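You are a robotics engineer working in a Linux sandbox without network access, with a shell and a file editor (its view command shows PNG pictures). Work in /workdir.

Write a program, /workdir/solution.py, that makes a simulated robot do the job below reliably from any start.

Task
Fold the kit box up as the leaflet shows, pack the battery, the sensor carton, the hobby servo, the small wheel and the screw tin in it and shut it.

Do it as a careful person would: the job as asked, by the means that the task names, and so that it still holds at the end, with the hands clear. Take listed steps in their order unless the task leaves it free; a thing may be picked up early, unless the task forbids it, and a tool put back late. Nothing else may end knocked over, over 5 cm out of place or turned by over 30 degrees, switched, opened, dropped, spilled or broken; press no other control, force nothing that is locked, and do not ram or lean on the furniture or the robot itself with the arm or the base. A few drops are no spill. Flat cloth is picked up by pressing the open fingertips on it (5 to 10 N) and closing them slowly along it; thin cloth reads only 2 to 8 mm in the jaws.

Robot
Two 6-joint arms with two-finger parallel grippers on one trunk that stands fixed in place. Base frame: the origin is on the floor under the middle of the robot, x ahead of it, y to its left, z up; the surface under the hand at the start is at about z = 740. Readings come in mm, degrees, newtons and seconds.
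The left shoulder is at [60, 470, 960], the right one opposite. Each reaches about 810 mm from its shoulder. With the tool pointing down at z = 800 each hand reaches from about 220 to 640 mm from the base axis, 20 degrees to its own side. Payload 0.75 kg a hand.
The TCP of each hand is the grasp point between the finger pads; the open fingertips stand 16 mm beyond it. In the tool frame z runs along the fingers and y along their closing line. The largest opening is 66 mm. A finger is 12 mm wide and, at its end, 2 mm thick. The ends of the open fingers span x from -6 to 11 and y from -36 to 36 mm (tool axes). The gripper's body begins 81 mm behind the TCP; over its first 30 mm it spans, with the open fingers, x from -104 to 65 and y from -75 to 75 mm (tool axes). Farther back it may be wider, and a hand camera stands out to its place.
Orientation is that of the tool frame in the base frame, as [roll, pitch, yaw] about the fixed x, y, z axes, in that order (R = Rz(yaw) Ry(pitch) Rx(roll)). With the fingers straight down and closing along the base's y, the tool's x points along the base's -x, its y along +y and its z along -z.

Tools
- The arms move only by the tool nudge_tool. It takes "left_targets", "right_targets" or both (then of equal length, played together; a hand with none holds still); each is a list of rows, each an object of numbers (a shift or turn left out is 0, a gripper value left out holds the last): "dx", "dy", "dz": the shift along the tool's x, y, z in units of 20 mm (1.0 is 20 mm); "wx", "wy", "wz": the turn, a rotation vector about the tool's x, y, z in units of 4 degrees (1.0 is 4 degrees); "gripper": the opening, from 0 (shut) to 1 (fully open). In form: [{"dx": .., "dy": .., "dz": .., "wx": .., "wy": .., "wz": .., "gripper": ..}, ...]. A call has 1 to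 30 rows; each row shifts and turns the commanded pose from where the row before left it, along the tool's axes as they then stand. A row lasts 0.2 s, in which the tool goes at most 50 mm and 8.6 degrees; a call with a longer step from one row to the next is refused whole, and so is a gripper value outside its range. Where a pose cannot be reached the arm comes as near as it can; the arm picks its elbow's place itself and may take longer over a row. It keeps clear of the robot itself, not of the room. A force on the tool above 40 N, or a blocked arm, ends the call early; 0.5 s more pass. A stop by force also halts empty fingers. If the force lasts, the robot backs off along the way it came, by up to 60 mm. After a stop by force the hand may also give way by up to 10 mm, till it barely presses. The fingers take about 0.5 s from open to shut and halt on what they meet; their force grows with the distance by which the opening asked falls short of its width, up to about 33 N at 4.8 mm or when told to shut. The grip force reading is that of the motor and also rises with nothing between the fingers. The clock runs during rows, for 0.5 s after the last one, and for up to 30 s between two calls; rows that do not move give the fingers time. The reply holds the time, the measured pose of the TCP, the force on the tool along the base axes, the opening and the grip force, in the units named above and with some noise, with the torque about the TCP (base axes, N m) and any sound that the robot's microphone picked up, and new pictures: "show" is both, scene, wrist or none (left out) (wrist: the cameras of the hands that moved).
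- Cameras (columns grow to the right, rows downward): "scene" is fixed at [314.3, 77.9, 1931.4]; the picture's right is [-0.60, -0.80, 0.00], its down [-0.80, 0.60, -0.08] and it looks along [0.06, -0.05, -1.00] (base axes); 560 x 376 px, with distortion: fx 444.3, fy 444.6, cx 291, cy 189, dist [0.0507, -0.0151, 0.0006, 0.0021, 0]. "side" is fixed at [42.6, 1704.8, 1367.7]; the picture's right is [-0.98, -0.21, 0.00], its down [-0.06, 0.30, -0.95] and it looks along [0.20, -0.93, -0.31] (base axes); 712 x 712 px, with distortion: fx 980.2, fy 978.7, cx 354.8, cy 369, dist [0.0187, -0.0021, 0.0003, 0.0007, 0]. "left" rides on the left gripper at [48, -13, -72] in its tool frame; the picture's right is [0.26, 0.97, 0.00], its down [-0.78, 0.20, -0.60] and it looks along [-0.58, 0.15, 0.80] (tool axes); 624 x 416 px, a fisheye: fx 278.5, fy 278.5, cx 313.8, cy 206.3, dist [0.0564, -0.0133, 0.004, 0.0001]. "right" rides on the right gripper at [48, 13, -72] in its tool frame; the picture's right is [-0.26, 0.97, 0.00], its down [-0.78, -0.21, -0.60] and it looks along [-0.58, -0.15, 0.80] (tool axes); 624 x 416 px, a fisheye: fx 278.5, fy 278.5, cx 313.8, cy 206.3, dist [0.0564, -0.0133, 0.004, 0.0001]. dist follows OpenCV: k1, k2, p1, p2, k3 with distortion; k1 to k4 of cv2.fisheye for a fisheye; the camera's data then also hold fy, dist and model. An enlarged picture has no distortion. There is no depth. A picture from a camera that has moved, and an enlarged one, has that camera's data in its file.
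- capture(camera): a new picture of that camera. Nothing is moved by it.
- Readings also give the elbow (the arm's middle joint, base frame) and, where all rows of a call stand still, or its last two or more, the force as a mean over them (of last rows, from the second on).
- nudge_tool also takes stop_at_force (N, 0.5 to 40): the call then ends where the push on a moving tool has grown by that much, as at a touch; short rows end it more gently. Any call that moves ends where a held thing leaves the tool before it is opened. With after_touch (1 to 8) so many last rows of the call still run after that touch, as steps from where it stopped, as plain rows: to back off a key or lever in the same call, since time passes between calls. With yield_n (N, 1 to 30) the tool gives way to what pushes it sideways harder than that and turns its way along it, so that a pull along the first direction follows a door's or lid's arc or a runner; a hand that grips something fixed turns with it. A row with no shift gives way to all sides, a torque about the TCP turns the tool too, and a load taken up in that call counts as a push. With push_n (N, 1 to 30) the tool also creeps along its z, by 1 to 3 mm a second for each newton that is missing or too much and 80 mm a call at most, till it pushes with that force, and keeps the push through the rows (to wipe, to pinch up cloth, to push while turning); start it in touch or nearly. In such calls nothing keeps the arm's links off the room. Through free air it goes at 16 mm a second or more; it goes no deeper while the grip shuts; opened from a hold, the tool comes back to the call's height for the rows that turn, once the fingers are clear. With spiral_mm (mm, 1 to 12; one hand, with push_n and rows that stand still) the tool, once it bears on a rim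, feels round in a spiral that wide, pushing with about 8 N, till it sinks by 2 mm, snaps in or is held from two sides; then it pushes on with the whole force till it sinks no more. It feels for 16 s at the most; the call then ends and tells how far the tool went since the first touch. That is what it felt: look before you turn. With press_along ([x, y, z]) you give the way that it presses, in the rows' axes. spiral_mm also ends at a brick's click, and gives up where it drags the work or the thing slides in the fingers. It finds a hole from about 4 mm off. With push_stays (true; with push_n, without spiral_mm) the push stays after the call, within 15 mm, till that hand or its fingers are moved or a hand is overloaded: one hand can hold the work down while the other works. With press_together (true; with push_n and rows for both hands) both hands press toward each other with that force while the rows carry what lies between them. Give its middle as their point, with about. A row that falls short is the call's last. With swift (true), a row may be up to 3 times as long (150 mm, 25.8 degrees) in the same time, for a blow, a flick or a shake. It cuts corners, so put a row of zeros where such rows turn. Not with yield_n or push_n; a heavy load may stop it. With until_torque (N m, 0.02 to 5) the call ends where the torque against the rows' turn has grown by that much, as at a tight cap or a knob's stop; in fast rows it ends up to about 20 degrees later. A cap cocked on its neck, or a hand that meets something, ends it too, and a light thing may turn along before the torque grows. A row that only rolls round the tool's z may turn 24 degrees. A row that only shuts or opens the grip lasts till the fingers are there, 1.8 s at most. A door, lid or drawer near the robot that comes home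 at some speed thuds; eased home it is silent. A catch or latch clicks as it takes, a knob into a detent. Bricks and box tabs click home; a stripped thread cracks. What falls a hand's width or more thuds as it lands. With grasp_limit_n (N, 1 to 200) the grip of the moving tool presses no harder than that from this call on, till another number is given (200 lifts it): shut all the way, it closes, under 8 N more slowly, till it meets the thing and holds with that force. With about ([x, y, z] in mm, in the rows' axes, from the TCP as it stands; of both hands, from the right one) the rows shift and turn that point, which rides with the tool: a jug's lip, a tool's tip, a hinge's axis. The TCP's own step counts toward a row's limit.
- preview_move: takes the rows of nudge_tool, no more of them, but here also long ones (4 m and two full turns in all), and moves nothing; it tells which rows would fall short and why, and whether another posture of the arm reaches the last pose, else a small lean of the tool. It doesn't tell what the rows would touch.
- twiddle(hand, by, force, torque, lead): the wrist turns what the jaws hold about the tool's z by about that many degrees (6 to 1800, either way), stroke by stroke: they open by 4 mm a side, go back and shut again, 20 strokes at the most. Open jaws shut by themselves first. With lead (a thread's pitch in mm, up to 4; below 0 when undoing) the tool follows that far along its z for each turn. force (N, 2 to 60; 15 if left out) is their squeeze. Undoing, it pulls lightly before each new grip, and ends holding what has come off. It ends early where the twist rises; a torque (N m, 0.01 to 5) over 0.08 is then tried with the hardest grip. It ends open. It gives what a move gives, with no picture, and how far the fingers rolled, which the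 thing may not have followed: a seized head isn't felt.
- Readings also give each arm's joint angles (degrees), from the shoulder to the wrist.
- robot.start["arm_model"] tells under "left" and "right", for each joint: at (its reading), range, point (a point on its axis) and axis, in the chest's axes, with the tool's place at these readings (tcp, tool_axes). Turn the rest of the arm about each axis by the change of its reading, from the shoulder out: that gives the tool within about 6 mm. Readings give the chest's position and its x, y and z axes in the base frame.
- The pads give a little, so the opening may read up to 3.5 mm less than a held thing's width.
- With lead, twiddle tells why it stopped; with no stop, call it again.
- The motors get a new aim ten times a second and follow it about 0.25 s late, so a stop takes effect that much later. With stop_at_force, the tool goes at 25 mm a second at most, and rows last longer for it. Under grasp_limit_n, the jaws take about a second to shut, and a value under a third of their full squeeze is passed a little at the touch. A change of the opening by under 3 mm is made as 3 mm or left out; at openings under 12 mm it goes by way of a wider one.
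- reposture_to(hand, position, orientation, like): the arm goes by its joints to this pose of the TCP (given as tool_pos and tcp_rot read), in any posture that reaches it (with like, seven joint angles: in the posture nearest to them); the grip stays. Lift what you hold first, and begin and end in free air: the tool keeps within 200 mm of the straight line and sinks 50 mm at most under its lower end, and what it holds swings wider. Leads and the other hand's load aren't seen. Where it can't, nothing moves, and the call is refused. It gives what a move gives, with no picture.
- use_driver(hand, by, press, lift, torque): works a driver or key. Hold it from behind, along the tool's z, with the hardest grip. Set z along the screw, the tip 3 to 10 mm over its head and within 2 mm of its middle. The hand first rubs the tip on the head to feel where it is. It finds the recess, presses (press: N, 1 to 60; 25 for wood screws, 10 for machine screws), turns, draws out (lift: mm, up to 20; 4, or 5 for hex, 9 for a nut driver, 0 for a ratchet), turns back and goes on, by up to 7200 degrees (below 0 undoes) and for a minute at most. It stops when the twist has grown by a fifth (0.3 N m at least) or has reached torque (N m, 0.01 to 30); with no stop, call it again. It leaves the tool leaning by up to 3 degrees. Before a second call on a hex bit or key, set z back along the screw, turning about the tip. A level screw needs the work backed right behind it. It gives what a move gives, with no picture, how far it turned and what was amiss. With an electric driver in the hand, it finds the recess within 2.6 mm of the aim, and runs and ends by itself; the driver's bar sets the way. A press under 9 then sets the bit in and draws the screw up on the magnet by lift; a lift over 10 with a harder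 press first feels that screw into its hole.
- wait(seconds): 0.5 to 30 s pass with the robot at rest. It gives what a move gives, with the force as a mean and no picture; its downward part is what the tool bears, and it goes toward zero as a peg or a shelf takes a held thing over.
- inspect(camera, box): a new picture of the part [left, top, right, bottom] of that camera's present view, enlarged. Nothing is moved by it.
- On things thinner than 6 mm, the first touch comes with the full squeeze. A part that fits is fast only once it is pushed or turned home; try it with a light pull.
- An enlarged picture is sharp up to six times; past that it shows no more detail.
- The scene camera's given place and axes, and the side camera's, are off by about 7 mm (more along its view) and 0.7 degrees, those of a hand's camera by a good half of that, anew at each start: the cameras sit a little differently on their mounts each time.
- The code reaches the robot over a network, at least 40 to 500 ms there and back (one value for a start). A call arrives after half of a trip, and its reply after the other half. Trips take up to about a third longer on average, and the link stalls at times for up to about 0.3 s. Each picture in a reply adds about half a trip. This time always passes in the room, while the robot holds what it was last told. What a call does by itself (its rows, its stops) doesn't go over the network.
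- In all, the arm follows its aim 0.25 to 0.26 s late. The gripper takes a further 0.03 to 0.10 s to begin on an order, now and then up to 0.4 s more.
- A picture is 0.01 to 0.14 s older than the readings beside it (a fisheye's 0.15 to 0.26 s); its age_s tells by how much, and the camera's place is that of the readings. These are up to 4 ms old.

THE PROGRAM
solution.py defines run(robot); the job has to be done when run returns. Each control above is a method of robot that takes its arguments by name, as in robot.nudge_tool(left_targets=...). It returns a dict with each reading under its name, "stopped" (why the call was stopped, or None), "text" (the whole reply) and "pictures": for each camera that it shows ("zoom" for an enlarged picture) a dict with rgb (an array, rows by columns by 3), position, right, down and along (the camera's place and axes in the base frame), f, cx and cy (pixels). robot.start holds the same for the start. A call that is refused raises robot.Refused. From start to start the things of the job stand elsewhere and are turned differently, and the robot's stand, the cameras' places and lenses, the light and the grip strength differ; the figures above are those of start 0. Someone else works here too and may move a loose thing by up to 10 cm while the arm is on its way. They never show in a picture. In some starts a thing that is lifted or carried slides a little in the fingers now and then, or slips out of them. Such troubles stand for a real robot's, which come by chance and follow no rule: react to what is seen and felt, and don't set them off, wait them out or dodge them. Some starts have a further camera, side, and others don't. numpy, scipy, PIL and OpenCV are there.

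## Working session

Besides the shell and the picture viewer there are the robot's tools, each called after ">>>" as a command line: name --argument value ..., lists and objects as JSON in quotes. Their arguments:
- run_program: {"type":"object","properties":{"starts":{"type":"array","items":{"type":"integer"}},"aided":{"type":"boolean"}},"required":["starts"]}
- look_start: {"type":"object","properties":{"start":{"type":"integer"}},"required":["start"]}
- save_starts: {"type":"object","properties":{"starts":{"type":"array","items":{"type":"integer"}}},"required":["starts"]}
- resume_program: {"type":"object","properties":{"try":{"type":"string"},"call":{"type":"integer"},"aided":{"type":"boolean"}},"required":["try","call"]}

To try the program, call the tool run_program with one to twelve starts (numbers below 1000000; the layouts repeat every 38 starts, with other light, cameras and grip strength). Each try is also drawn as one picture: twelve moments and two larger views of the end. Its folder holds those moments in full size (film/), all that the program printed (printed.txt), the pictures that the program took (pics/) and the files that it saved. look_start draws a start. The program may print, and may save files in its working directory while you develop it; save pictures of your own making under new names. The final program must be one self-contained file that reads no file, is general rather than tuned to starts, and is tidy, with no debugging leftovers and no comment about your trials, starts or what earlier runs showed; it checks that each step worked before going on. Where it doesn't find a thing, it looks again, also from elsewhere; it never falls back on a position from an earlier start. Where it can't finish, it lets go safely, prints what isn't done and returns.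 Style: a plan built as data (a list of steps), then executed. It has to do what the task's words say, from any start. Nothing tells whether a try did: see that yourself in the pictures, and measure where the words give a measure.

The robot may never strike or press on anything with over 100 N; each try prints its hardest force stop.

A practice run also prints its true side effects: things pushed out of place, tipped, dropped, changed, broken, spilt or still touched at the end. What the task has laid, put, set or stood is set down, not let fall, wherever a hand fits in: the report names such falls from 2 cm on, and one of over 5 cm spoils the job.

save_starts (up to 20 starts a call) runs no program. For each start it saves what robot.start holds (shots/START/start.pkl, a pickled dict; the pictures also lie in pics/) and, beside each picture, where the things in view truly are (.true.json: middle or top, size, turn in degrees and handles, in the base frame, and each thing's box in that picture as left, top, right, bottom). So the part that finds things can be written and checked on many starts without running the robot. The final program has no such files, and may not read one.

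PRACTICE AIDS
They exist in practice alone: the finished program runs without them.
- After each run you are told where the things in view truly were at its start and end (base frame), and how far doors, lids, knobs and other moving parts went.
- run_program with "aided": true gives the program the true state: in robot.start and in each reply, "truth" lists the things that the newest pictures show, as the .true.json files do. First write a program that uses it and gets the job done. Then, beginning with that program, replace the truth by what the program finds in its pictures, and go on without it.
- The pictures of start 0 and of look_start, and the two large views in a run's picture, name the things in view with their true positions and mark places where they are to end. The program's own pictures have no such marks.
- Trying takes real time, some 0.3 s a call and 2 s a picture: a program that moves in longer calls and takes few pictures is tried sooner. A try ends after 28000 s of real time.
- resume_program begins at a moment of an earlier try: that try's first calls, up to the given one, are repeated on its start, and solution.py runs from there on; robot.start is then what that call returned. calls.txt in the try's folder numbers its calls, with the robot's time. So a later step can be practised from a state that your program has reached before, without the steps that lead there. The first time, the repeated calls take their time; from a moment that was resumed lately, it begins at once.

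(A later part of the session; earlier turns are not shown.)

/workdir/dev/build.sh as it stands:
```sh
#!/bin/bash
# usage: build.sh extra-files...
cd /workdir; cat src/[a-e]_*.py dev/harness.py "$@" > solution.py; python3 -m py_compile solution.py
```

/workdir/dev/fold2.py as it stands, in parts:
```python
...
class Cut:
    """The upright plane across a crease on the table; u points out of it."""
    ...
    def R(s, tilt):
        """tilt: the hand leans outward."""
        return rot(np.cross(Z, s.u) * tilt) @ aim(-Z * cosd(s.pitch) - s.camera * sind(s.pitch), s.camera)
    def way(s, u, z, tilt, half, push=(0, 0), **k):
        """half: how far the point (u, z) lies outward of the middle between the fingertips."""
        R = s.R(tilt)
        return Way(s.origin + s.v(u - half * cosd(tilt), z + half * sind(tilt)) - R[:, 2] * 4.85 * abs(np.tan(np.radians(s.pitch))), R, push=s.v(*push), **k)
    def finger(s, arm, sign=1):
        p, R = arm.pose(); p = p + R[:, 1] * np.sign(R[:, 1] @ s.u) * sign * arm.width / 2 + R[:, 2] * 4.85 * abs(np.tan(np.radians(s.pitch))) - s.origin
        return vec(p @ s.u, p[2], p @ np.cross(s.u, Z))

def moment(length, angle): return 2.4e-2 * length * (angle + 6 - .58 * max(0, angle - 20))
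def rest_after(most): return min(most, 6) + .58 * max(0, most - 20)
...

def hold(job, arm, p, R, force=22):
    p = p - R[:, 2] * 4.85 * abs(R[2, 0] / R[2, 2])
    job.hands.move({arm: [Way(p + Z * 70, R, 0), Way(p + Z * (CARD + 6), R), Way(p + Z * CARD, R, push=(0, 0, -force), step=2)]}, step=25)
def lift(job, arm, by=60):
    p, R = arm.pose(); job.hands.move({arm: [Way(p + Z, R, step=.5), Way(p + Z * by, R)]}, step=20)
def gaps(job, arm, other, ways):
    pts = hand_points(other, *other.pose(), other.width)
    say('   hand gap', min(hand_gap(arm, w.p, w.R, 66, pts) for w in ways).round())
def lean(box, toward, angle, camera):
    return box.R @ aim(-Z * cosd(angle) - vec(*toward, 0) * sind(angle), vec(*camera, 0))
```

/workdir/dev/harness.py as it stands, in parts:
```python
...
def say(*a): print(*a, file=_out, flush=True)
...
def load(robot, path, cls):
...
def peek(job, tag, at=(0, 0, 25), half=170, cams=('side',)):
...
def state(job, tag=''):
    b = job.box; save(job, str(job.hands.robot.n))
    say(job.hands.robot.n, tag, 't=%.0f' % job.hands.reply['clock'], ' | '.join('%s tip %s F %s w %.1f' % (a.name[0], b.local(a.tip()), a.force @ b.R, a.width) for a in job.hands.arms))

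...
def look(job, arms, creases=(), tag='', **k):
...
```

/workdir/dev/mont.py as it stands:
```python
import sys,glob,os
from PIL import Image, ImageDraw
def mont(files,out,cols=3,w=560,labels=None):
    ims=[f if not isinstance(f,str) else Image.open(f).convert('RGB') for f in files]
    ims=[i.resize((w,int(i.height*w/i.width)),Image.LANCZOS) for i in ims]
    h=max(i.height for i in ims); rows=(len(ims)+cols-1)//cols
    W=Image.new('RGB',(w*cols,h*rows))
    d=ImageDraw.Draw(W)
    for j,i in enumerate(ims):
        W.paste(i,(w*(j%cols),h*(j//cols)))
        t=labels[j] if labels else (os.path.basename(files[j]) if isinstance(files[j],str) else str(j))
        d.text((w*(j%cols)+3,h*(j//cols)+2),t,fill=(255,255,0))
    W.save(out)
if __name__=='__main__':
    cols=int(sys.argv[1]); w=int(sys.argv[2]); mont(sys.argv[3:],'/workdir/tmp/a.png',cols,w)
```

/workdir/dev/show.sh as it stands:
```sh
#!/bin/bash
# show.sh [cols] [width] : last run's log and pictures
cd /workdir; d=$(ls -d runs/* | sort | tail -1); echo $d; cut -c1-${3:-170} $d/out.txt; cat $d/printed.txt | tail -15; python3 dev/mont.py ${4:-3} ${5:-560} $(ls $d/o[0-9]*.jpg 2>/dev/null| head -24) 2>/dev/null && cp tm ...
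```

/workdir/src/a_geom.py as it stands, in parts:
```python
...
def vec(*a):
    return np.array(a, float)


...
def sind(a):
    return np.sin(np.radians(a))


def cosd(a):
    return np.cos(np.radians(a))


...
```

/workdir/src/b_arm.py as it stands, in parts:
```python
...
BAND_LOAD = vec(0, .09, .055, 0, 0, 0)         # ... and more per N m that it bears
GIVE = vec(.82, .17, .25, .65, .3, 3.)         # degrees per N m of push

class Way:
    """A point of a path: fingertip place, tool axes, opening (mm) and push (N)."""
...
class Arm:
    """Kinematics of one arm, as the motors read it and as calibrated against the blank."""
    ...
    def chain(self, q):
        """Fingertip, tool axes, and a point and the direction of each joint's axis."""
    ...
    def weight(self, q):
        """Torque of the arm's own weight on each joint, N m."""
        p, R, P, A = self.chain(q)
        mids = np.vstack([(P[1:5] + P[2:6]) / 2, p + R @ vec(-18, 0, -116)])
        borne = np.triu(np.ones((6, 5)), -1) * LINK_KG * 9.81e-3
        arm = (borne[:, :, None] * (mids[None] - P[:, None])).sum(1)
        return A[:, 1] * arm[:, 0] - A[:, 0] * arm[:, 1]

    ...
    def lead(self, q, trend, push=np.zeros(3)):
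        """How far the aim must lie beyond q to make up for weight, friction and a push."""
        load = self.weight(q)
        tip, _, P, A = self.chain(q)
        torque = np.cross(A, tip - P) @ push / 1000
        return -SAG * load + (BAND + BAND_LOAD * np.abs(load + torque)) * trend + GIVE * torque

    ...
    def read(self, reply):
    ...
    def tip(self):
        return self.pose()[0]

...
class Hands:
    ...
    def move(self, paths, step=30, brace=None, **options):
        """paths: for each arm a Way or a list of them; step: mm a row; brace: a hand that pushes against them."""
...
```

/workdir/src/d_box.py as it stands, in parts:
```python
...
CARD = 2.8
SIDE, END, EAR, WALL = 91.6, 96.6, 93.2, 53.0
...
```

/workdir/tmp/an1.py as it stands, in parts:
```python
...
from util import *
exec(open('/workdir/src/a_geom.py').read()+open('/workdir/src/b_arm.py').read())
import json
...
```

```bash
cd /workdir; dev/show.sh 3 400 200
```

```text
runs/021_start0
10 held t=28 l tip [ 60.  -88.6 111.1] F [ 1.4 -1.5  0.5] w 65.9 | r tip [ 1.1 82.4  3.5] F [ 2.7  4.6 27.2] w 0.0
--- 1 15 4 7 2.5
11 look pre [409.1  41.8 177.9] moved [-0.8 -0.8 -0.2] Rside=1(38/39) all 213/218 0.1s |  box [410.0, 48.0, 741.0] 179.0
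  land [57.9  1.2  1.5] [ 3.5 -4.4  8.2]
  in [50.6  1.4  2. ] [ 9.9 -4.8  5. ]
  up [49.   9.8  3.1] [ 5.7 -1.  -4. ]
15 up side back_wall=1 Lback_ear=1 Rback_ear=1 Rside=6 box [411.0, 48.0, 743.0] 178.0 tilt 1
--- 1 0 4 7 2.5
17 look pre [411.9  42.8 177.8] moved [ 2.8  1.  -0.1] Rside=3(37/39) all 229/235 0.1s | Lback_ear=1 Rback_ear=1 Rside=1 box [412.0, 48.0, 741.0] 178.0
  land [54.7  0.9 -0.3] [ 0.3 -1.9  4.7]
  in [51.2  0.8  0.7] [ 8.9 -4.   4.3]
  up [49.9  9.6  1.6] [ 6.   0.1 -3.7]
22 up side back_wall=1 Lback_ear=1 Rback_ear=1 Rside=6 box [413.0, 48.0, 743.0] 178.0 tilt 1
--- 1 15 15 7 2.5
24 look pre [411.   42.4 176.8] moved [-0.9 -0.5 -0.9] Rside=2(38/38) all 240/247 0.1s | Lback_ear=1 Rback_ear=1 Rside=1 box [413.0, 48.0, 741.0] 178.0
  land [54.3  1.7 -0.7] [ 1.8 -3.3  7.7]
  in [49.5  1.5  0.2] [ 9.7 -5.2  6.6]
  up [47.8 10.6  1.9] [ 4.3  0.4 -3.9]
29 up side back_wall=2 Lback_ear=2 Rback_ear=1 Rside=5 box [414.0, 49.0, 744.0] 177.0 tilt 2
--- -1 8 4 7 2.5
31 look pre [415.1  43.2 176.2] moved [ 4.2  0.8 -0.6] Lside=2(37/39) all 196/201 0.1s | Lback_ear=1 Rback_ear=1 Rside=1 box [414.0, 49.0, 741.0] 177.0
Traceback (most recent call last):
  File "solution.py", line 942, in run
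    H.move({F: [cut.way(L + 4, 8, tilt, 33), cut.way(L + 3, .7, tilt, 33, (0, -2), step=3)]}, step=10); say('  land', cut.finger(F), F.force @ box.R)
    ~~~~~~^^^^^^^^^^^^^^^^^^^^^^^^^^^^^^^^^^^^^^^^^^^^^^^^^^^^^^^^^^^^^^^^^^^^^^^^^^^^^^^^^^^^^^^^^^^^
  File "solution.py", line 241, in move
    tracks = {arm: arm.stations(ways, step) for arm, ways in paths.items()}
                   ~~~~~~~~~~~~^^^^^^^^^^^^
  File "solution.py", line 177, in stations
    raise Failed('the %s arm cannot reach %s' % (self.name, np.round(way.p)))
<run_path>.Failed: the left arm cannot reach [534. 106. 751.]
```

```bash
cd /workdir
python3 - <<'E'
s=open('/workdir/dev/fold2.py').read()
a=s.index('def moment('); b=s.index('def hold(')
s=s[:a]+'''def moment(length, angle, rest=0): return length * (.67 + .0065 * angle) * np.clip((angle - rest) / (5 + rest), 0, 1)
def rest_after(most): return min(most * .45, 6) + .58 * max(0, most - 20)
def polar(r, t): return r * vec(cosd(t), sind(t))

def pinch(job, arm, cut, L, rest, turn, level=2., d=8.5, tag=''):
    H = job.hands; w = min(66, L + 15); h = L * sind(rest)
    def inner(z, a, w, push=0, **k): return cut.way(-d, z + 2.5 * sind(max(a, 0)), -a, -w / 2, (0, -push), **k)
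    def span(a): return d * cosd(a) + np.sqrt(L ** 2 - (h + d * sind(a)) ** 2)
    H.move({arm: [inner(12 + h, -level, w, grip=w), inner(5, -level, w, step=4), inner(CARD, -level, w, 10, step=1.5)]}, step=15); say('  land', cut.finger(arm), cut.finger(arm, -1), arm.force)
    H.move({arm: inner(CARD, -level, span(0), 10, grip=span(0) - 11, dwell=3)}, step=3, grasp_limit_n=8); say('  shut', cut.finger(arm), cut.finger(arm, -1), arm.force, arm.width, H.reply[arm.name + '_gripper_force'])
    H.move({arm: [inner(CARD, 3, span(3), 8, step=4), inner(CARD, turn, span(turn), 8, step=9)]}); say('  turn', cut.finger(arm), cut.finger(arm, -1), arm.force, arm.width, H.reply[arm.name + '_gripper_force'])
    H.move({arm: [inner(CARD + 2, turn * .8, w, grip=w, step=5), inner(10, turn / 2, w, step=8), inner(45, 0, w)]}, step=15)

def flap_ways(cut, L, length, rest, most, tilt=4, H=6.):
    def at(t, h, share=1., down=0., **k):
        under, M = vec(0, CARD / 2) + polar(CARD / 2, t - 90), moment(length, t, rest)
        if t <= 90:
            side = max(M / L, np.interp(t, (35, 60), (H, 0)))
            q, push = under + polar(L, t) - (0, h), vec(-side, max(0, M / L - side * sind(t)) * cosd(t) - down)
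        else:
            q = under + polar(L - h, t)
            push = (polar(1, t + 90) - polar(min(.5, (t - 90) / 100), t)) * M / (L - h)
        return cut.way(*q, tilt, 33, push * share, **k)
    h = min(14, L * sind(rest) - 1)
    u, z = polar(L, rest) - (0, h)
    ways = [cut.way(u + 7, z + h + 15, tilt, 33, grip=66), cut.way(u + 7, z + 3, tilt, 33, step=10), cut.way(u + 6, z, tilt, 33, step=3), at(rest, h, step=2.5)]
    for t in np.linspace(rest, most, int((most - rest) / 7) + 2)[1:]:
        ways.append(at(t, np.interp(t, (55, 90), (h, 14)), down=np.interp(t, (45, 65), (0, 4 * (h < 13))), step=8))
    end = rest_after(most)
    back = [at(t, 14, .8 * (t - end) / (most - end), step=12) for t in np.linspace(most, end, 7)[1:]]
    u = max(0, L * cosd(end)) + 10
    return ways, back + [cut.way(u, L - 14, tilt, 33, step=10), cut.way(u, L + 25, tilt, 33)]

'''+s[b:].replace('force=22','force=15').replace('step=2)]}, step=25)','step=1.5)]}, step=25)')
open('/workdir/dev/fold2.py','w').write(s)
E
cat > dev/e14.py <<'E'
def run(robot):
    job = load(robot, '008_start0/ck_cal.pkl', Job)
    H, box = job.hands, job.box; F, K = H.arms; P = box.point
    H.move({K: Way(P(0, 120, 120), lean(box, (0, 1), 20, (0, 1)), 0), F: Way(P(60, -90, 110), lean(box, (0, -1), 15, (0, -1)))})
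    for s in (1, -1):
        name = ('side', s)
        hold(job, K, P(-s * 30, 65, 0), lean(box, (0, 1), 20, (0, 1))); state(job, 'held')
        def cut(): return Cut(box, (s * SIDE, -60), (s, 0), (0, -1), 15 if s > 0 else 20)
        H.move({F: cut().way(50, 70, 0, 33, dwell=1)}, show='wrist'); look(job, [F], [('side', 1)] if s < 0 else [], 'pre')
        for _ in range(2):
            pinch(job, F, cut(), 51.7, box.fold[name], 26); box.fold[name] = 10; look(job, [F], [name], 'p1')
            if box.fold[name] > 5: break
        ways, back = flap_ways(cut(), 51.7, 186, box.fold[name], 135); gaps(job, F, K, ways + back)
        H.move({F: ways}, brace=K); state(job, 'most'); say(cut().finger(F), F.goal[0] - F.tip())
        H.move({F: back}, brace=K); box.fold[name] = 72
        H.move({F: Way(P(0, -110, 120), cut().R(0), dwell=1)}, show='wrist'); look(job, [F, K], [name], 'rel'); peek(job, 'rel')
        if s > 0: lift(job, K, 20)
    state(job, 'end')
E
dev/build.sh dev/job0.py dev/fold2.py dev/e14.py
```

```text
(no output)
```

>>> resume_program --try "008_start0" --call 8 --aided true

```text
start 0: the program ran to its end; ended at 83 s after 31 calls; force stops 0; side effects: kit box is still touched; picture: runs/022_start0/film.png
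truly, at the start (base frame, mm): kit box middle [410.0, 48.0, 741.0], turned 179.0 degrees; battery middle [540.0, 304.0, 749.0], turned 128.0 degrees; kit box inside top [410.0, 46.0, 743.0], turned 179.0 degrees; sensor carton middle [483.0, 406.0, 750.0], turned -41.0 degrees; hobby servo middle [301.0, 436.0, 750.0], turned 20.0 degrees; small wheel middle [341.0, -412.0, 750.0], turned 125.0 degrees; screw tin middle [435.0, -381.0, 750.0], turned 57.0 degrees; kit box right back ear middle [289.0, -72.0, 741.0], turned to 0.0 degrees (shut 90.0, open 0.0); kit box back wall middle [407.0, -76.0, 741.0], turned to -0.0 degrees (shut 90.0, open 0.0); kit box right lid wing middle [296.0, -194.0, 741.0], turned to 0.0 degrees (shut 90.0, open 0.0); kit box lid middle [404.0, -194.0, 741.0], turned to 0.0 degrees (shut 90.0, open 0.0); kit box right side middle [292.0, 51.0, 741.0], turned to 0.0 degrees (shut 90.0, open 0.0); kit box wall top middle [414.0, 201.0, 741.0], turned to -0.0 degrees (shut 90.0, open 0.0); kit box front wall middle [413.0, 171.0, 741.0], turned to -0.0 degrees (shut 90.0, open 0.0); kit box inner wall middle [415.0, 230.0, 741.0], turned to -0.0 degrees (shut 90.0, open 0.0); kit box right front ear middle [295.0, 173.0, 741.0], turned to -0.0 degrees (shut 90.0, open 0.0)
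truly, at the end (base frame, mm): kit box middle [405.0, 55.0, 741.0], turned -179.0 degrees; battery middle [540.0, 304.0, 749.0], turned 128.0 degrees; kit box inside top [405.0, 53.0, 743.0], turned -179.0 degrees; sensor carton middle [483.0, 406.0, 750.0], turned -41.0 degrees; hobby servo middle [301.0, 436.0, 750.0], turned 20.0 degrees; small wheel middle [341.0, -412.0, 750.0], turned 125.0 degrees; screw tin middle [435.0, -381.0, 750.0], turned 57.0 degrees; kit box back wall middle [408.0, -68.0, 742.0], turned to 0.2 degrees (shut 90.0, open 0.0); kit box right back ear middle [305.0, -70.0, 765.0], turned to 0.1 degrees (shut 90.0, open 0.0); kit box right side middle [302.0, 53.0, 765.0], turned to 64.3 degrees (shut 90.0, open 0.0); kit box front wall middle [403.0, 178.0, 742.0], turned to 0.1 degrees (shut 90.0, open 0.0); kit box wall top middle [402.0, 208.0, 742.0], turned to 0.0 degrees (shut 90.0, open 0.0); kit box inner wall middle [401.0, 237.0, 742.0], turned to 0.0 degrees (shut 90.0, open 0.0); kit box right front ear middle [300.0, 175.0, 765.0], turned to -0.0 degrees (shut 90.0, open 0.0); kit box left back ear middle [526.0, -65.0, 742.0], turned to 0.7 degrees (shut 90.0, open 0.0); kit box left side middle [523.0, 57.0, 742.0], turned to 0.0 degrees (shut 90.0, open 0.0)
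truly, parts that move: kit box right back ear turns from 90 (shut) to 0 (open) degrees: 0 at the start, 0 to 0.1 on the way, 0.1 at the end; kit box back wall turns from 90 (shut) to 0 (open) degrees: -0 at the start, -0 to 0.2 on the way, 0.2 at the end; kit box right lid wing turns from 90 (shut) to 0 (open) degrees: 0 at the start, 0 to 0 on the way, 0 at the end; kit box lid turns from 90 (shut) to 0 (open) degrees: 0 at the start, -0.2 to 0 on the way, -0.2 at the end; kit box right side turns from 90 (shut) to 0 (open) degrees: 0 at the start, 0 to 129.3 on the way, 64.3 at the end; kit box wall top turns from 90 (shut) to 0 (open) degrees: -0 at the start, -0 to -0 on the way, 0 at the end; kit box front wall turns from 90 (shut) to 0 (open) degrees: -0 at the start, -0 to 0.2 on the way, 0.1 at the end; kit box inner wall turns from 90 (shut) to 0 (open) degrees: -0 at the start, -0 to -0 on the way, 0 at the end
```

```bash
cd /workdir; dev/show.sh 2 500 200
```

```text
runs/022_start0
10 held t=28 l tip [ 60.  -89.  111.4] F [ 1.9 -0.6  1.1] w 65.9 | r tip [-28.5  67.5   3.7] F [ 4.3  6.3 25.1] w 0.0
11 look pre [409.1  42.  178. ] moved [-0.8 -0.7 -0.1]  all 216/228 0.1s |  box [410.0, 48.0, 741.0] 179.0
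  land [57.7  1.3  1.7] [-8.2  3.5  1.8] [-0.5  2.  20.3]
  shut [50.6  1.4  1.5] [-7.9  3.4  1.6] [-4.9  6.9 18.8] 58.6 5.2
  turn [43.4 28.   2.4] [-6.5  3.6  2. ] [-2.4  4.7 12.6] 55.6 5.3
16 look p1 [409.3  42.1 177.9] moved [ 0.3  0.2 -0.1] Rside=10(37/39) all 209/222 0.1s | Rside=10 box [410.0, 48.0, 741.0] 179.0
   hand gap 29.0
17 most t=45 l tip [ 35.9 -61.8  28.4] F [ 4.8 -1.8  6. ] w 65.9 | r tip [-30.1  66.1   3.2] F [-2.2 -1.4 24. ] w 0.0
[-22.8  25.3   1.2] [ 2.8 -1.6  4.2]
20 look rel [413.2  44.5 176.7] moved [ 3.8  2.3 -1.2] Rside=64(11/14) all 184/196 0.2s | Lback_ear=1 Rside=64 box [413.0, 49.0, 741.0] 177.0
21 rel side Lback_ear=1 Rside=64 box [413.0, 49.0, 741.0] 177.0
23 held t=54 l tip [   5.8 -106.3  120.9] F [ 2.4 -1.1 -0.2] w 65.6 | r tip [31.8 66.8  3.9] F [ 4.2  5.9 24.9] w 0.0
24 look pre [412.2  43.2 176.6] moved [-1.  -1.3 -0.1] Rside=64(1/1) all 162/164 0.1s | Lback_ear=1 Rside=64 box [412.0, 49.0, 741.0] 177.0
  land [56.1 -1.1  0.9] [-9.7  1.5  1.1] [-2.5  1.1 12.3]
  shut [49.8  0.3 -2.8] [-4.4  2.1 -2.6] [ 8.4 -5.1  0.6] 54.3 2.7
  turn [39.  24.1 -5.4] [-5.5  3.3 -5.1] [ 3.9 -2.7  0.7] 49.1 0.1
29 look p1 [410.6  47.  178.2] moved [-1.5  3.8  1.6] Lside=2(37/38) all 158/162 0.1s | Lback_ear=1 Rside=64 box [409.0, 52.0, 741.0] 179.0
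  land [55.3 -1.5  0. ] [-10.6   1.3   0.4] [ 0.2  0.4 14.8]
  shut [49.1  0.3 -3.1] [-5.7  2.1 -3. ] [ 7.6 -4.7  0.6] 54.8 2.6
  turn [38.9 24.5 -4.9] [-5.7  3.3 -4.8] [ 4.2 -1.6 -0.3] 49.4 0.1
34 look p1 [408.3  48.3 179.5] moved [-2.3  1.3  1.3] Lside=1(38/39) all 161/165 0.1s | Lback_ear=1 Rside=64 box [407.0, 53.0, 741.0] -180.0
   hand gap 27.0
35 most t=79 l tip [-21.  -58.6  26.1] F [-3.4  2.2 -2. ] w 65.6 | r tip [32.1 65.4  3.8] F [ 2.7  2.1 25. ] w 0.0
[-38.1  21.4   2.5] [12.1  1.9  6.9]
38 look rel [405.4  50.9 180.7] moved [-2.9  2.6  1.2] Lside=75(16/40) all 119/179 0.2s | Lback_ear=1 Rside=64 box [405.0, 55.0, 741.0] -179.0
39 rel side Lback_ear=1 Rside=64 box [405.0, 55.0, 741.0] -179.0
39 end t=83 l tip [  -5.6 -106.3  120.9] F [-4.1  1.9 -0.9] w 65.6 | r tip [30.5 67.2  3.9] F [ 1.8  3.7 25.1] w 0.0
```

```bash
cd /workdir; cat > tmp/an16b.py <<'E'
import pickle, numpy as np
np.set_printoptions(precision=1, suppress=True, linewidth=200)
D=pickle.load(open(f'runs/016_start0/data.pkl','rb'))
for arm in ('left',):
    d=[x for x in D if x[1]==arm]
    for x in d[:44]:
        tip,R,P,A=x[9]; r=np.hypot(*(P[4]-P[1])[:2])
        print(x[0],round(r),'tr',x[5],'F',x[7],'miss',x[10],'aim-q',x[4]-x[3])
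E
python3 tmp/an16b.py
```

```text
far 314 tr [-1.  1.  1.  1. -1. -1.] F [1.  0.  1.3] miss [ 0.2 -1.1  0.6] aim-q [-0.1  0.  -0.3  0.5  0.2 -0.4]
down 315 tr [-1.  1.  1.  1. -1. -1.] F [1.4 1.2 1.9] miss [-1.  -0.3 -0.5] aim-q [-0.1 -0.1 -0.   0.3  0.  -0.4]
wait 315 tr [-1.  1.  1.  1. -1. -1.] F [0.3 0.1 1.2] miss [-0.8 -0.4 -0.2] aim-q [-0.  -0.1 -0.1  0.3  0.1 -0.3]
up 316 tr [-0.7 -1.  -1.  -0.7  1.   0.8] F [-0.3  1.4 -1.4] miss [-0.2 -0.7  1. ] aim-q [ 0.  -1.3 -0.9  0.1  0.2 -0.1]
side 302 tr [ 1.  -1.   1.   0.2 -1.   1. ] F [ 2.9 -1.  -0.6] miss [-0.2 -0.   0.2] aim-q [-0.  -1.2  0.2  0.5 -0.3 -0.5]
far 514 tr [ 1.  1. -1. -1.  1.  1.] F [-2.5  2.3 -0.2] miss [0.8 0.6 0.1] aim-q [ 0.  -0.3 -1.2 -0.3  0.3  0.3]
down 515 tr [ 0.6  1.   1.  -1.  -1.   1. ] F [ 0.9 -0.1  0.7] miss [ 0.1  0.7 -0.2] aim-q [-0.1 -0.5  0.2 -0.1 -0.3  0.1]
up 516 tr [-0.4 -1.  -1.  -0.5  1.   0.7] F [ 0.   0.7 -2.6] miss [0.2 0.2 1. ] aim-q [-0.1 -2.3 -0.6  0.1 -0.1  0.1]
side 509 tr [ 1.  -1.   1.   0.9 -1.   1. ] F [ 5.9 -2.5  0.4] miss [ 0.1 -0.3  0.6] aim-q [ 0.1 -2.   0.   0.1 -0.3  0.1]
far 432 tr [-1. -1.  1.  1.  1.  1.] F [ 4.8  0.1 -0.5] miss [-0.4 -1.  -0. ] aim-q [ 0.1 -1.6  0.1  0.2  0.2  0.3]
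down 431 tr [ 0.4  1.   1.   1.  -1.  -1. ] F [0.7 1.1 0.3] miss [ 0.3 -0.7 -1.2] aim-q [ 0.2 -0.1 -0.1  0.1 -0.3 -0. ]
up 432 tr [ 1.  -0.2 -1.  -0.9  1.   1. ] F [-0.8  0.  -1.7] miss [ 0.8 -0.6  1.3] aim-q [ 0.1 -1.3 -0.8  0.1 -0.  -0.2]
side 436 tr [ 1.   1.  -1.   1.   0.9  1. ] F [-3.6 -0.5  0.4] miss [ 0.3 -0.9 -0. ] aim-q [ 0.1 -0.3 -0.8  0.4  0.1 -0.2]
far 503 tr [ 1.  1. -1.  1. -1. -1.] F [-3.1  0.9  0.5] miss [ 0.9 -0.4 -1. ] aim-q [ 0.1 -0.2 -1.2  0.3 -0.2 -0.4]
down 504 tr [ 1.  1.  1.  1. -1. -1.] F [1.5 0.3 1.4] miss [ 0.4 -0.5 -0.7] aim-q [ 0.1 -0.2 -0.2  0.4 -0.2 -0.7]
wait 504 tr [ 1.  1.  1.  1. -1. -1.] F [ 0.8 -0.1  1.2] miss [ 0.5 -0.3  0. ] aim-q [ 0.  -0.3 -0.2  0.4 -0.2 -0.7]
up 505 tr [ 0.7 -0.4 -1.   1.   1.  -1. ] F [-0.8 -0.5 -3.1] miss [0.5 1.  1.3] aim-q [ 0.  -1.7 -0.8  0.  -0.   0. ]
side 498 tr [ 1.  -1.   1.   0.2 -1.  -0. ] F [ 5.6 -1.1 -0.1] miss [ 0.2 -1.2  0.6] aim-q [ 0.2 -2.1  0.1  0.  -0.5  0.1]
far 369 tr [ 1. -1.  1. -1. -1. -1.] F [ 2.4 -1.  -0.4] miss [-0.3 -0.  -1.1] aim-q [ 0.2 -1.4  0.4 -0.5 -0.6  0.1]
down 368 tr [ 1.  1.  1. -1. -1.  1.] F [0.9 0.  1.5] miss [ 0.3  0.  -0.7] aim-q [ 0.  -0.1 -0.  -0.2 -0.3 -0.1]
up 369 tr [ 0.7 -1.  -1.   0.9  1.  -1. ] F [ 0.4  0.2 -1.6] miss [ 0.5  0.8 -0.4] aim-q [ 0.  -1.4 -0.6 -0.2 -0.2  0.3]
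side 369 tr [ 0.7 -1.   0.6 -1.  -1.   1. ] F [ 2.9 -1.   0. ] miss [-0.7  1.1 -1. ] aim-q [ 0.1 -1.3  0.1 -0.6 -0.3  0.7]
far 363 tr [-1. -1.  1.  1.  1.  1.] F [ 3.3  1.3 -0.5] miss [ 0.7 -0.6  0.3] aim-q [-0.1 -1.4  0.   0.5  0.1  0.1]
down 364 tr [-1.  1.  1.  1. -1. -1.] F [0.7 0.2 1.5] miss [ 0.5  0.1 -1. ] aim-q [-0.1 -0.3  0.2  0.3 -0.7 -0.1]
wait 364 tr [-1.  1.  1.  1. -1. -1.] F [ 0.4 -0.1  1.1] miss [ 0.8  0.1 -0.7] aim-q [-0.1 -0.2  0.1  0.3 -0.6 -0.1]
up 364 tr [-1.  -1.  -1.   0.5  1.   1. ] F [-0.4 -1.  -1.9] miss [ 0.8  0.5 -0.1] aim-q [-0.1 -1.4 -0.7  0.1 -0.2 -0. ]
side 367 tr [-1.  1. -1. -1.  1. -1.] F [-3.  -0.6  0.1] miss [ 1.4  0.6 -0.5] aim-q [-0.2  0.  -1.1 -0.1  0.2 -0.3]
far 371 tr [ 1.   0.  -1.   0.6 -1.  -1. ] F [-1.6  0.7  0.7] miss [ 0.1 -0.  -0.9] aim-q [ 0.1 -0.7 -0.9  0.1 -0.3 -0.3]
down 371 tr [ 1.  1.  1.  1. -1. -1.] F [ 0.3 -0.5  1. ] miss [ 0.2  0.  -0.4] aim-q [ 0.1 -0.1 -0.1  0.2 -0.1 -0.2]
up 372 tr [ 1. -1. -1. -1.  1.  1.] F [ 0.5  0.6 -1.5] miss [ 0.8 -0.5  0.3] aim-q [ 0.1 -1.5 -0.7  0.3 -0.2 -0.3]
side 360 tr [ 1. -1.  1.  1. -1. -1.] F [ 3.  -0.3 -0.3] miss [-0.  -0.8 -0.5] aim-q [ 0.2 -1.5  0.4  0.4 -0.8 -0.7]
far 420 tr [-1.  1. -1. -1. -1.  1.] F [-3.1  0.  -0.3] miss [ 0.3 -0.1 -0.5] aim-q [ 0.  -0.2 -1.  -0.3 -0.3  0.3]
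down 419 tr [-0.2  1.   1.   1.  -1.  -1. ] F [0.7 0.3 1.4] miss [ 0.1 -0.9 -1.3] aim-q [ 0.1 -0.1 -0.1  0.3 -0.1 -0.2]
up 420 tr [ 0.5  0.  -1.  -0.7  1.   1. ] F [-1.5  0.  -1.7] miss [ 1.6 -1.1  2. ] aim-q [ 0.1 -1.1 -1.   0.3 -0.  -0.2]
side 403 tr [ 1. -1.  1.  1. -1. -1.] F [ 4.1  0.8 -0.8] miss [ 0.6 -0.5  0.4] aim-q [ 0.  -1.7  0.2  0.8 -0.6 -0.9]
far 574 tr [ 1.  1. -1. -1.  1. -1.] F [-5.9  3.2 -0.7] miss [ 0.8  1.3 -1.4] aim-q [-0.  -0.5 -0.7 -0.1  0.  -0.2]
down 575 tr [-0.2  1.   1.  -1.  -1.  -1. ] F [ 0.9 -0.5  1. ] miss [ 0.4  1.3 -2. ] aim-q [-0.2 -0.8  1.  -0.  -1.  -0.4]
wait 575 tr [-0.2  1.   1.  -1.  -1.  -1. ] F [ 1.1 -0.7  1.3] miss [ 0.7  1.  -0.4] aim-q [-0.2 -0.8  0.7  0.1 -0.7 -0.3]
up 575 tr [-1.  -1.   1.  -0.1  0.2  0. ] F [ 4.6 -1.  -0.6] miss [ 1.8 -0.6  1.7] aim-q [-0.1 -2.6  0.2  0.1 -0.5 -0.2]
side 585 tr [-1.  1. -1.  1.  1.  1.] F [-2.1  1.6  0.5] miss [ 1.   0.6 -0.8] aim-q [-0.2 -0.8 -0.2  0.2 -0.4 -0.1]
far 351 tr [ 1. -1.  1. -1. -1.  1.] F [ 2.7 -1.2 -0.2] miss [ 0.1  0.2 -0.8] aim-q [ 0.2 -1.3  0.2 -0.7 -0.5  0.8]
down 350 tr [ 1.  1.  1. -1. -1.  1.] F [ 0.  -0.5  1. ] miss [ 0.8 -0.2 -1.8] aim-q [ 0.1 -0.   0.1 -0.4 -0.7  0.3]
up 351 tr [ 0.7 -0.3 -1.   0.   1.  -1. ] F [ 0.1  0.1 -1.6] miss [1.4 0.2 0.5] aim-q [-0.1 -1.  -0.7 -0.2 -0.4 -0.2]
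side 355 tr [ 1.   1.  -1.  -1.   0.1  1. ] F [-1.9  1.4  0.1] miss [ 0.9  0.  -0.9] aim-q [ 0.  -0.  -1.  -0.2 -0.1  0. ]
```

```bash
cd /workdir; cat > tmp/an_c.py <<'E'
import pickle, glob, json
for f in 'a_geom b_arm'.split(): exec(open(f'/workdir/src/{f}.py').read())
np.set_printoptions(precision=2, suppress=True, linewidth=220)
seen=set()
for f in sorted(glob.glob('runs/0[12]*/ck_*.pkl')):
    try: n,truth,d=pickle.load(open(f,'rb'))
    except Exception as e: continue
    for name,a in d['hands'][1].items():
        arm=Arm.__new__(Arm); arm.__dict__.update(a)
        if np.linalg.norm(arm.push)<3: continue
        key=tuple(np.round(arm.aimed,2))
        if key in seen: continue
        seen.add(key)
        tip,_,P,A=arm.chain(arm.q); T=-np.cross(A,tip-P)@arm.force/1000; load=arm.weight(arm.q)
        print(f[5:8],n,name[0],'push',np.round(arm.push),'F',np.round(arm.force),'|',' | '.join('e %.2f T %.1f w %.1f tr %.1f'%((arm.aimed-arm.q)[j],T[j],load[j],arm.trend[j]) for j in (0,1,2,4)))
E
python3 tmp/an_c.py
```

```text
011 12 l push [ 0.  0. -8.] F [-0.  2.  8.] | e 0.29 T 0.4 w 0.0 tr -1.0 | e 0.43 T 3.6 w 8.4 tr 1.0 | e -0.75 T 1.0 w 3.1 tr -1.0 | e 0.42 T -1.1 w -0.2 tr 1.0
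011 15 r push [ 0.  0. -8.] F [-2. -3. 13.] | e 0.12 T 0.3 w 0.0 tr 1.0 | e 0.60 T 6.8 w 9.0 tr 1.0 | e -0.18 T 2.7 w 3.4 tr -1.0 | e -0.26 T -0.8 w -0.1 tr -1.0
013 16 r push [  0.   0. -12.] F [-6. -7. 21.] | e 0.04 T -0.4 w 0.0 tr -1.0 | e 1.30 T 9.5 w 8.1 tr 1.0 | e -0.27 T 2.5 w 3.0 tr -1.0 | e -0.75 T -2.0 w -0.1 tr -1.0
014 14 l push [ 0.  0. -8.] F [-3.  5. 14.] | e -0.14 T 0.3 w 0.0 tr -1.0 | e 0.60 T 4.8 w 6.7 tr 1.0 | e -0.41 T 0.5 w 2.6 tr -1.0 | e -0.12 T -1.4 w -0.0 tr 1.0
014 18 l push [ 0.  0. -8.] F [-3.  3.  8.] | e -0.06 T -0.3 w 0.0 tr -1.0 | e 0.14 T 2.4 w 7.5 tr 1.0 | e -0.37 T -0.2 w 2.6 tr -1.0 | e -0.23 T -1.5 w -0.3 tr 1.0
014 22 r push [  0.   0. -20.] F [-7. -9. 29.] | e -0.02 T 0.1 w 0.0 tr 1.0 | e 2.58 T 14.5 w 7.5 tr 1.0 | e 0.52 T 5.1 w 2.9 tr -1.0 | e 0.31 T 1.2 w 0.3 tr -1.0
014 24 l push [ 4. -0.  0.] F [-8.  3. -2.] | e -1.61 T -2.1 w 0.0 tr -1.0 | e -2.05 T -2.2 w 6.5 tr -1.0 | e -1.46 T -3.5 w 2.7 tr -1.0 | e -0.39 T -1.8 w 0.1 tr 1.0
014 24 r push [ -3.   0. -20.] F [ -4. -10.  28.] | e 0.97 T 1.5 w 0.0 tr 1.0 | e 2.61 T 13.9 w 7.5 tr 1.0 | e 0.83 T 5.1 w 2.9 tr -1.0 | e 0.40 T 1.4 w 0.3 tr -1.0
014 26 l push [ 9. -0. -3.] F [-6.  0.  3.] | e -1.87 T -2.2 w 0.0 tr -1.0 | e -0.14 T 0.5 w 6.9 tr 1.0 | e -0.63 T -1.2 w 3.0 tr -1.0 | e -0.37 T -1.1 w 0.2 tr 1.0
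014 26 r push [ -5.   0. -20.] F [ 0. -6. 27.] | e 2.04 T 2.3 w 0.0 tr 1.0 | e 2.65 T 14.9 w 7.5 tr 1.0 | e 0.85 T 7.3 w 2.9 tr -1.0 | e 1.05 T 2.5 w 0.3 tr -1.0
014 28 l push [ 2. -0. -9.] F [-6.  4.  8.] | e -1.24 T -1.0 w 0.0 tr -1.0 | e 0.19 T 2.7 w 7.2 tr 1.0 | e -0.72 T -0.8 w 2.9 tr -1.0 | e -0.34 T -1.4 w 0.1 tr 0.7
014 28 r push [ -1.   0. -20.] F [-6. -9. 31.] | e 0.65 T 0.5 w 0.0 tr 1.0 | e 2.58 T 15.7 w 7.5 tr 1.0 | e 0.67 T 6.0 w 2.9 tr -1.0 | e 0.40 T 1.6 w 0.3 tr -1.0
014 30 l push [ -2.   0. -11.] F [-9. 10. 27.] | e -0.12 T -0.0 w 0.0 tr -1.0 | e 1.66 T 10.5 w 7.3 tr 1.0 | e -0.62 T 1.4 w 2.9 tr -1.0 | e -1.17 T -2.3 w 0.1 tr -1.0
014 30 r push [  1.  -0. -20.] F [ -9. -11.  30.] | e -0.34 T -0.3 w 0.0 tr 1.0 | e 2.50 T 14.1 w 7.5 tr 1.0 | e 0.61 T 4.2 w 2.9 tr -1.0 | e 0.13 T 0.8 w 0.3 tr -1.0
014 38 l push [ 0.  0. -8.] F [ 4. -2.  1.] | e 0.38 T 0.4 w 0.0 tr 1.0 | e -1.69 T 1.8 w 8.5 tr -1.0 | e 0.31 T 2.1 w 3.4 tr 1.0 | e -0.33 T 1.1 w 0.2 tr -1.0
014 42 l push [ 0.  0. -8.] F [ 2. -2. -0.] | e 0.28 T -0.3 w 0.0 tr 1.0 | e -1.36 T 0.6 w 7.7 tr -1.0 | e 0.16 T 1.1 w 3.0 tr 1.0 | e 0.09 T 0.5 w 0.3 tr -1.0
014 48 l push [-4.  0.  0.] F [ 5. -3. -2.] | e 0.25 T 0.6 w 0.0 tr 1.0 | e -2.57 T -0.0 w 8.6 tr -1.0 | e 0.65 T 1.2 w 3.4 tr 1.0 | e -0.45 T 1.1 w 0.1 tr -1.0
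014 48 r push [  3.  -0. -20.] F [-8. -9. 28.] | e -0.84 T -0.7 w 0.0 tr 1.0 | e 2.42 T 13.7 w 7.5 tr 1.0 | e 0.54 T 4.6 w 2.9 tr -1.0 | e 0.32 T 1.0 w 0.3 tr -1.0
014 50 l push [-5.  0. -1.] F [ 4. -3. -2.] | e 0.17 T 0.2 w 0.0 tr 1.0 | e -1.97 T 0.1 w 8.1 tr -1.0 | e -0.08 T 1.3 w 3.3 tr 1.0 | e -0.08 T 1.0 w 0.1 tr -1.0
014 50 r push [  3.  -0. -20.] F [-7. -6. 28.] | e -0.92 T -1.3 w 0.0 tr 1.0 | e 2.48 T 14.5 w 7.5 tr 1.0 | e 0.44 T 5.9 w 2.9 tr -1.0 | e 0.29 T 1.4 w 0.3 tr -1.0
014 52 l push [-1.  0. -5.] F [ 3. -3. -1.] | e 0.18 T -0.1 w 0.0 tr 1.0 | e -1.93 T 0.2 w 7.8 tr -1.0 | e -0.09 T 1.3 w 3.2 tr 1.0 | e -0.21 T 0.9 w 0.1 tr -1.0
014 52 r push [  1.  -0. -20.] F [-7. -8. 30.] | e -0.06 T -0.3 w 0.0 tr 1.0 | e 2.50 T 15.1 w 7.5 tr 1.0 | e 0.63 T 5.7 w 2.9 tr -1.0 | e 0.15 T 1.4 w 0.3 tr -1.0
014 54 l push [ 1. -0. -4.] F [ 1. -1.  2.] | e 0.08 T -0.1 w 0.0 tr 1.0 | e -0.32 T 1.0 w 7.8 tr 1.0 | e 0.06 T 0.8 w 3.1 tr 1.0 | e -0.35 T 0.2 w 0.1 tr -1.0
014 54 r push [ -0.   0. -20.] F [-6. -9. 30.] | e 0.21 T 0.4 w 0.0 tr 1.0 | e 2.58 T 15.2 w 7.5 tr 1.0 | e 0.62 T 5.8 w 2.9 tr -1.0 | e 0.36 T 1.5 w 0.3 tr -1.0
015 10 r push [  0.   0. -18.] F [ -8. -10.  29.] | e 0.01 T -0.0 w 0.0 tr 1.0 | e 2.25 T 13.8 w 7.5 tr 1.0 | e 0.52 T 4.5 w 2.9 tr -1.0 | e 0.09 T 0.9 w 0.3 tr -1.0
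015 16 l push [  0.   0. -11.] F [ 1.  1. 12.] | e 0.29 T 0.5 w 0.0 tr -1.0 | e 0.70 T 5.1 w 6.7 tr 1.0 | e -0.23 T 2.6 w 2.6 tr -1.0 | e 0.67 T -0.1 w -0.0 tr 1.0
015 20 l push [  0.   0. -11.] F [-2.  4. 16.] | e 0.22 T 0.2 w 0.0 tr -1.0 | e 0.88 T 5.8 w 7.2 tr 1.0 | e -0.71 T 1.3 w 2.6 tr -1.0 | e 0.29 T -1.8 w -0.2 tr 1.0
015 26 l push [ 5. -0.  0.] F [-8.  4. -1.] | e -1.76 T -1.8 w 0.0 tr -1.0 | e -2.16 T -1.9 w 6.5 tr -1.0 | e -1.57 T -3.6 w 2.7 tr -1.0 | e -0.61 T -1.9 w 0.1 tr 1.0
015 26 r push [ -3.   0. -18.] F [-1. -6. 24.] | e 1.21 T 1.7 w 0.0 tr 1.0 | e 2.33 T 12.9 w 7.5 tr 1.0 | e 0.59 T 6.0 w 2.9 tr -1.0 | e 0.78 T 1.9 w 0.3 tr -1.0
015 28 l push [ 6. -0. -2.] F [-8.  5.  5.] | e -1.52 T -1.6 w 0.0 tr -1.0 | e -0.04 T 0.6 w 6.8 tr 1.0 | e -1.42 T -2.4 w 2.9 tr -1.0 | e -0.27 T -1.9 w 0.1 tr 1.0
015 28 r push [ -4.   0. -18.] F [-1. -8. 28.] | e 1.46 T 2.1 w 0.0 tr 1.0 | e 2.34 T 14.9 w 7.5 tr 1.0 | e 0.73 T 6.8 w 2.9 tr -1.0 | e 0.34 T 2.2 w 0.3 tr -1.0
015 30 l push [ 3. -0. -8.] F [-5.  2.  7.] | e -0.63 T -0.9 w 0.0 tr -1.0 | e 0.22 T 2.3 w 7.1 tr 1.0 | e -1.06 T -0.3 w 2.9 tr -1.0 | e 0.27 T -1.0 w 0.1 tr 1.0
015 30 r push [ -2.   0. -18.] F [ -6. -10.  29.] | e 0.76 T 0.8 w 0.0 tr 1.0 | e 2.34 T 14.2 w 7.5 tr 1.0 | e 0.54 T 4.9 w 2.9 tr -1.0 | e 0.33 T 1.2 w 0.3 tr -1.0
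015 40 l push [  0.   0. -11.] F [ 9. -5.  1.] | e 0.48 T 1.3 w 0.0 tr 1.0 | e -1.40 T 2.7 w 8.5 tr -1.0 | e 0.24 T 3.9 w 3.4 tr 1.0 | e 0.33 T 2.2 w 0.2 tr -1.0
015 40 r push [ -0.  -0. -18.] F [-0. -2. 23.] | e -0.07 T 0.8 w 0.0 tr 1.0 | e 2.18 T 12.9 w 7.6 tr 1.0 | e 0.59 T 6.8 w 2.9 tr -1.0 | e 0.63 T 2.3 w 0.3 tr -1.0
015 44 l push [  0.   0. -11.] F [ 4. -3.  2.] | e 0.39 T 0.1 w 0.0 tr 1.0 | e -1.28 T 2.5 w 7.9 tr -1.0 | e 0.13 T 2.8 w 3.2 tr 1.0 | e 0.25 T 1.2 w 0.4 tr -1.0
015 50 l push [-5.  0.  0.] F [ 5. -4. -1.] | e 0.22 T 0.4 w 0.0 tr 1.0 | e -2.11 T 0.5 w 8.4 tr -1.0 | e -0.30 T 1.8 w 3.4 tr 1.0 | e -0.06 T 1.4 w 0.1 tr -1.0
015 50 r push [  3.  -0. -18.] F [-7. -6. 25.] | e -1.08 T -1.1 w 0.0 tr 1.0 | e 2.19 T 12.7 w 7.6 tr 1.0 | e 0.34 T 4.9 w 2.9 tr -1.0 | e 0.16 T 1.2 w 0.3 tr -1.0
015 52 l push [-5.  0. -1.] F [ 4. -2. -2.] | e 0.20 T 0.6 w 0.0 tr 1.0 | e -2.01 T -0.0 w 8.0 tr -1.0 | e -0.18 T 1.3 w 3.3 tr 1.0 | e -0.24 T 1.0 w 0.1 tr -1.0
015 52 r push [  3.  -0. -18.] F [-7. -6. 25.] | e -1.08 T -1.0 w 0.0 tr 1.0 | e 2.20 T 12.8 w 7.6 tr 1.0 | e 0.27 T 4.8 w 2.9 tr -1.0 | e 0.28 T 1.1 w 0.3 tr -1.0
015 54 l push [-2.  0. -6.] F [ 4. -2. -1.] | e 0.20 T 0.7 w 0.0 tr 1.0 | e -2.01 T 0.1 w 7.6 tr -1.0 | e 0.09 T 1.3 w 3.1 tr 1.0 | e -0.39 T 0.9 w 0.1 tr -1.0
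015 54 r push [  1.  -0. -18.] F [-7. -8. 25.] | e -0.39 T -0.5 w 0.0 tr 1.0 | e 2.21 T 12.7 w 7.6 tr 1.0 | e 0.45 T 4.5 w 2.9 tr -1.0 | e 0.18 T 1.0 w 0.3 tr -1.0
015 63 r push [ -0.  -0. -18.] F [-4. -5. 27.] | e 0.06 T 0.0 w 0.0 tr 1.0 | e 2.23 T 14.4 w 7.6 tr 1.0 | e 0.49 T 6.7 w 2.9 tr -1.0 | e 0.42 T 2.0 w 0.3 tr -1.0
019 10 r push [  0.   0. -22.] F [-4. -5. 33.] | e 0.20 T 0.5 w 0.0 tr 1.0 | e 2.91 T 18.1 w 8.5 tr 1.0 | e 1.66 T 8.2 w 3.4 tr 0.6 | e -0.57 T 0.2 w 0.2 tr -1.0
019 12 l push [ 6. -0. -2.] F [-7.  3.  5.] | e -1.40 T -1.7 w 0.0 tr -1.0 | e -0.19 T 0.6 w 6.2 tr 1.0 | e -0.95 T -2.0 w 2.4 tr -1.0 | e -0.70 T -1.4 w 0.2 tr 1.0
019 12 r push [ -4.   0. -22.] F [ 3. -2. 33.] | e 1.57 T 2.0 w 0.0 tr 1.0 | e 3.01 T 19.9 w 8.5 tr 1.0 | e 2.00 T 11.0 w 3.4 tr 0.6 | e 0.24 T 1.8 w 0.2 tr -1.0
019 13 r push [ -0.  -0. -22.] F [ 1.  0. 33.] | e 0.20 T 0.2 w 0.0 tr 1.0 | e 2.94 T 19.8 w 8.5 tr 1.0 | e 1.63 T 10.8 w 3.4 tr 0.6 | e 0.14 T 1.6 w 0.2 tr -1.0
019 23 l push [-6.  0. -2.] F [ 6. -2.  1.] | e 0.31 T 1.5 w 0.0 tr 1.0 | e -0.66 T 2.1 w 8.9 tr -1.0 | e -2.06 T 2.3 w 3.5 tr 1.0 | e 1.29 T 1.4 w 0.1 tr -1.0
019 23 r push [ 4. -0.  0.] F [-2. -1.  0.] | e 0.04 T -0.3 w 0.0 tr 0.0 | e -1.22 T -0.3 w 7.7 tr 0.0 | e -0.65 T -0.7 w 3.1 tr 0.0 | e -0.23 T -0.4 w 0.2 tr 0.0
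019 26 l push [-3.  0. -9.] F [ 3. -2. -2.] | e -0.78 T 0.4 w 0.0 tr 1.0 | e -1.84 T -0.1 w 7.9 tr -1.0 | e -0.68 T 1.1 w 3.1 tr 1.0 | e 0.04 T 0.9 w 0.0 tr -1.0
020 10 r push [  0.   0. -15.] F [-5. -7. 28.] | e 0.21 T 0.5 w 0.0 tr 1.0 | e 1.87 T 14.8 w 8.5 tr 1.0 | e 0.88 T 6.1 w 3.4 tr 0.6 | e -0.28 T -0.3 w 0.2 tr -1.0
020 48 r push [ -0.  -0. -15.] F [-2. -4. 24.] | e 0.21 T 0.4 w 0.0 tr 1.0 | e 1.77 T 13.1 w 8.5 tr 1.0 | e 1.24 T 6.1 w 3.3 tr 0.6 | e -0.25 T 0.1 w 0.2 tr -1.0
021 10 r push [  0.   0. -15.] F [-3. -4. 27.] | e 0.21 T 0.3 w 0.0 tr 1.0 | e 1.71 T 14.0 w 8.0 tr 1.0 | e 1.05 T 6.2 w 3.2 tr 0.6 | e -0.47 T 0.2 w 0.2 tr -1.0
022 10 r push [  0.   0. -15.] F [-4. -6. 25.] | e 0.14 T 0.3 w 0.0 tr 1.0 | e 1.90 T 13.1 w 8.4 tr 1.0 | e 0.94 T 5.3 w 3.3 tr 0.6 | e -0.39 T -0.4 w 0.2 tr -1.0
022 17 l push [ 3. -0. -8.] F [-5.  2.  6.] | e -0.86 T -1.1 w 0.0 tr -1.0 | e 0.12 T 1.9 w 6.9 tr 1.0 | e -0.80 T -0.4 w 2.9 tr -1.0 | e 0.01 T -0.8 w 0.2 tr 0.9
022 17 r push [ -2.   0. -15.] F [ 2.  1. 24.] | e 0.85 T 0.5 w 0.0 tr 1.0 | e 1.77 T 14.6 w 8.5 tr 1.0 | e 1.40 T 8.5 w 3.4 tr 0.6 | e 0.20 T 1.6 w 0.2 tr -1.0
022 23 r push [  0.   0. -15.] F [-4. -6. 25.] | e 0.15 T -0.2 w 0.0 tr 1.0 | e 1.82 T 12.3 w 7.9 tr 1.0 | e 0.89 T 4.7 w 3.1 tr 0.7 | e -0.22 T -0.2 w 0.2 tr -1.0
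022 35 l push [-3.  0. -8.] F [ 3. -2. -2.] | e -0.02 T 0.4 w 0.0 tr 1.0 | e -2.03 T -0.2 w 7.7 tr -1.0 | e 0.37 T 1.0 w 3.1 tr 1.0 | e -0.62 T 0.9 w 0.0 tr -1.0
022 35 r push [  2.  -0. -15.] F [-3. -2. 25.] | e -0.66 T -0.6 w 0.0 tr 1.0 | e 1.65 T 13.2 w 7.9 tr 1.0 | e 1.11 T 6.3 w 3.1 tr 0.7 | e -0.12 T 0.5 w 0.2 tr -1.0
022 39 r push [ -0.  -0. -15.] F [-2. -4. 25.] | e 0.14 T 0.4 w 0.0 tr 1.0 | e 1.78 T 13.1 w 7.9 tr 1.0 | e 1.06 T 6.1 w 3.1 tr 0.7 | e 0.12 T 0.5 w 0.2 tr -1.0
```

```bash
cd /workdir
python3 - <<'E'
s=open('/workdir/src/b_arm.py').read()
s=s.replace("np.abs(load + torque)","np.abs(load)").replace("GIVE = vec(.82, .17, .25, .65, .3, 3.)","GIVE = vec(.78, .18, .23, .65, .3, 3.)")
open('/workdir/src/b_arm.py','w').write(s)
s=open('/workdir/dev/fold2.py').read()
s=s.replace('force=15','force=22').replace("inner(CARD, -level, w, 10, step=1.5)]}, step=15); say('  land', cut.finger(arm), cut.finger(arm, -1), arm.force)","inner(CARD, -level, w, 14, step=1.5)]}, step=15); say('  land', cut.finger(arm), cut.finger(arm, -1), arm.force)\n    arm.nudge = arm.nudge + Z * (CARD - cut.finger(arm, -1)[1])").replace("span(0), 10, grip","span(0), 14, grip").replace("span(3), 8,","span(3), 12,").replace("span(turn), 8,","span(turn), 12,")
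open('/workdir/dev/fold2.py','w').write(s)
E
sed -i 's/box.fold\[name\], 135)/box.fold[name], 140)/' dev/e14.py
dev/build.sh dev/job0.py dev/fold2.py dev/e14.py
```

```text
(no output)
```

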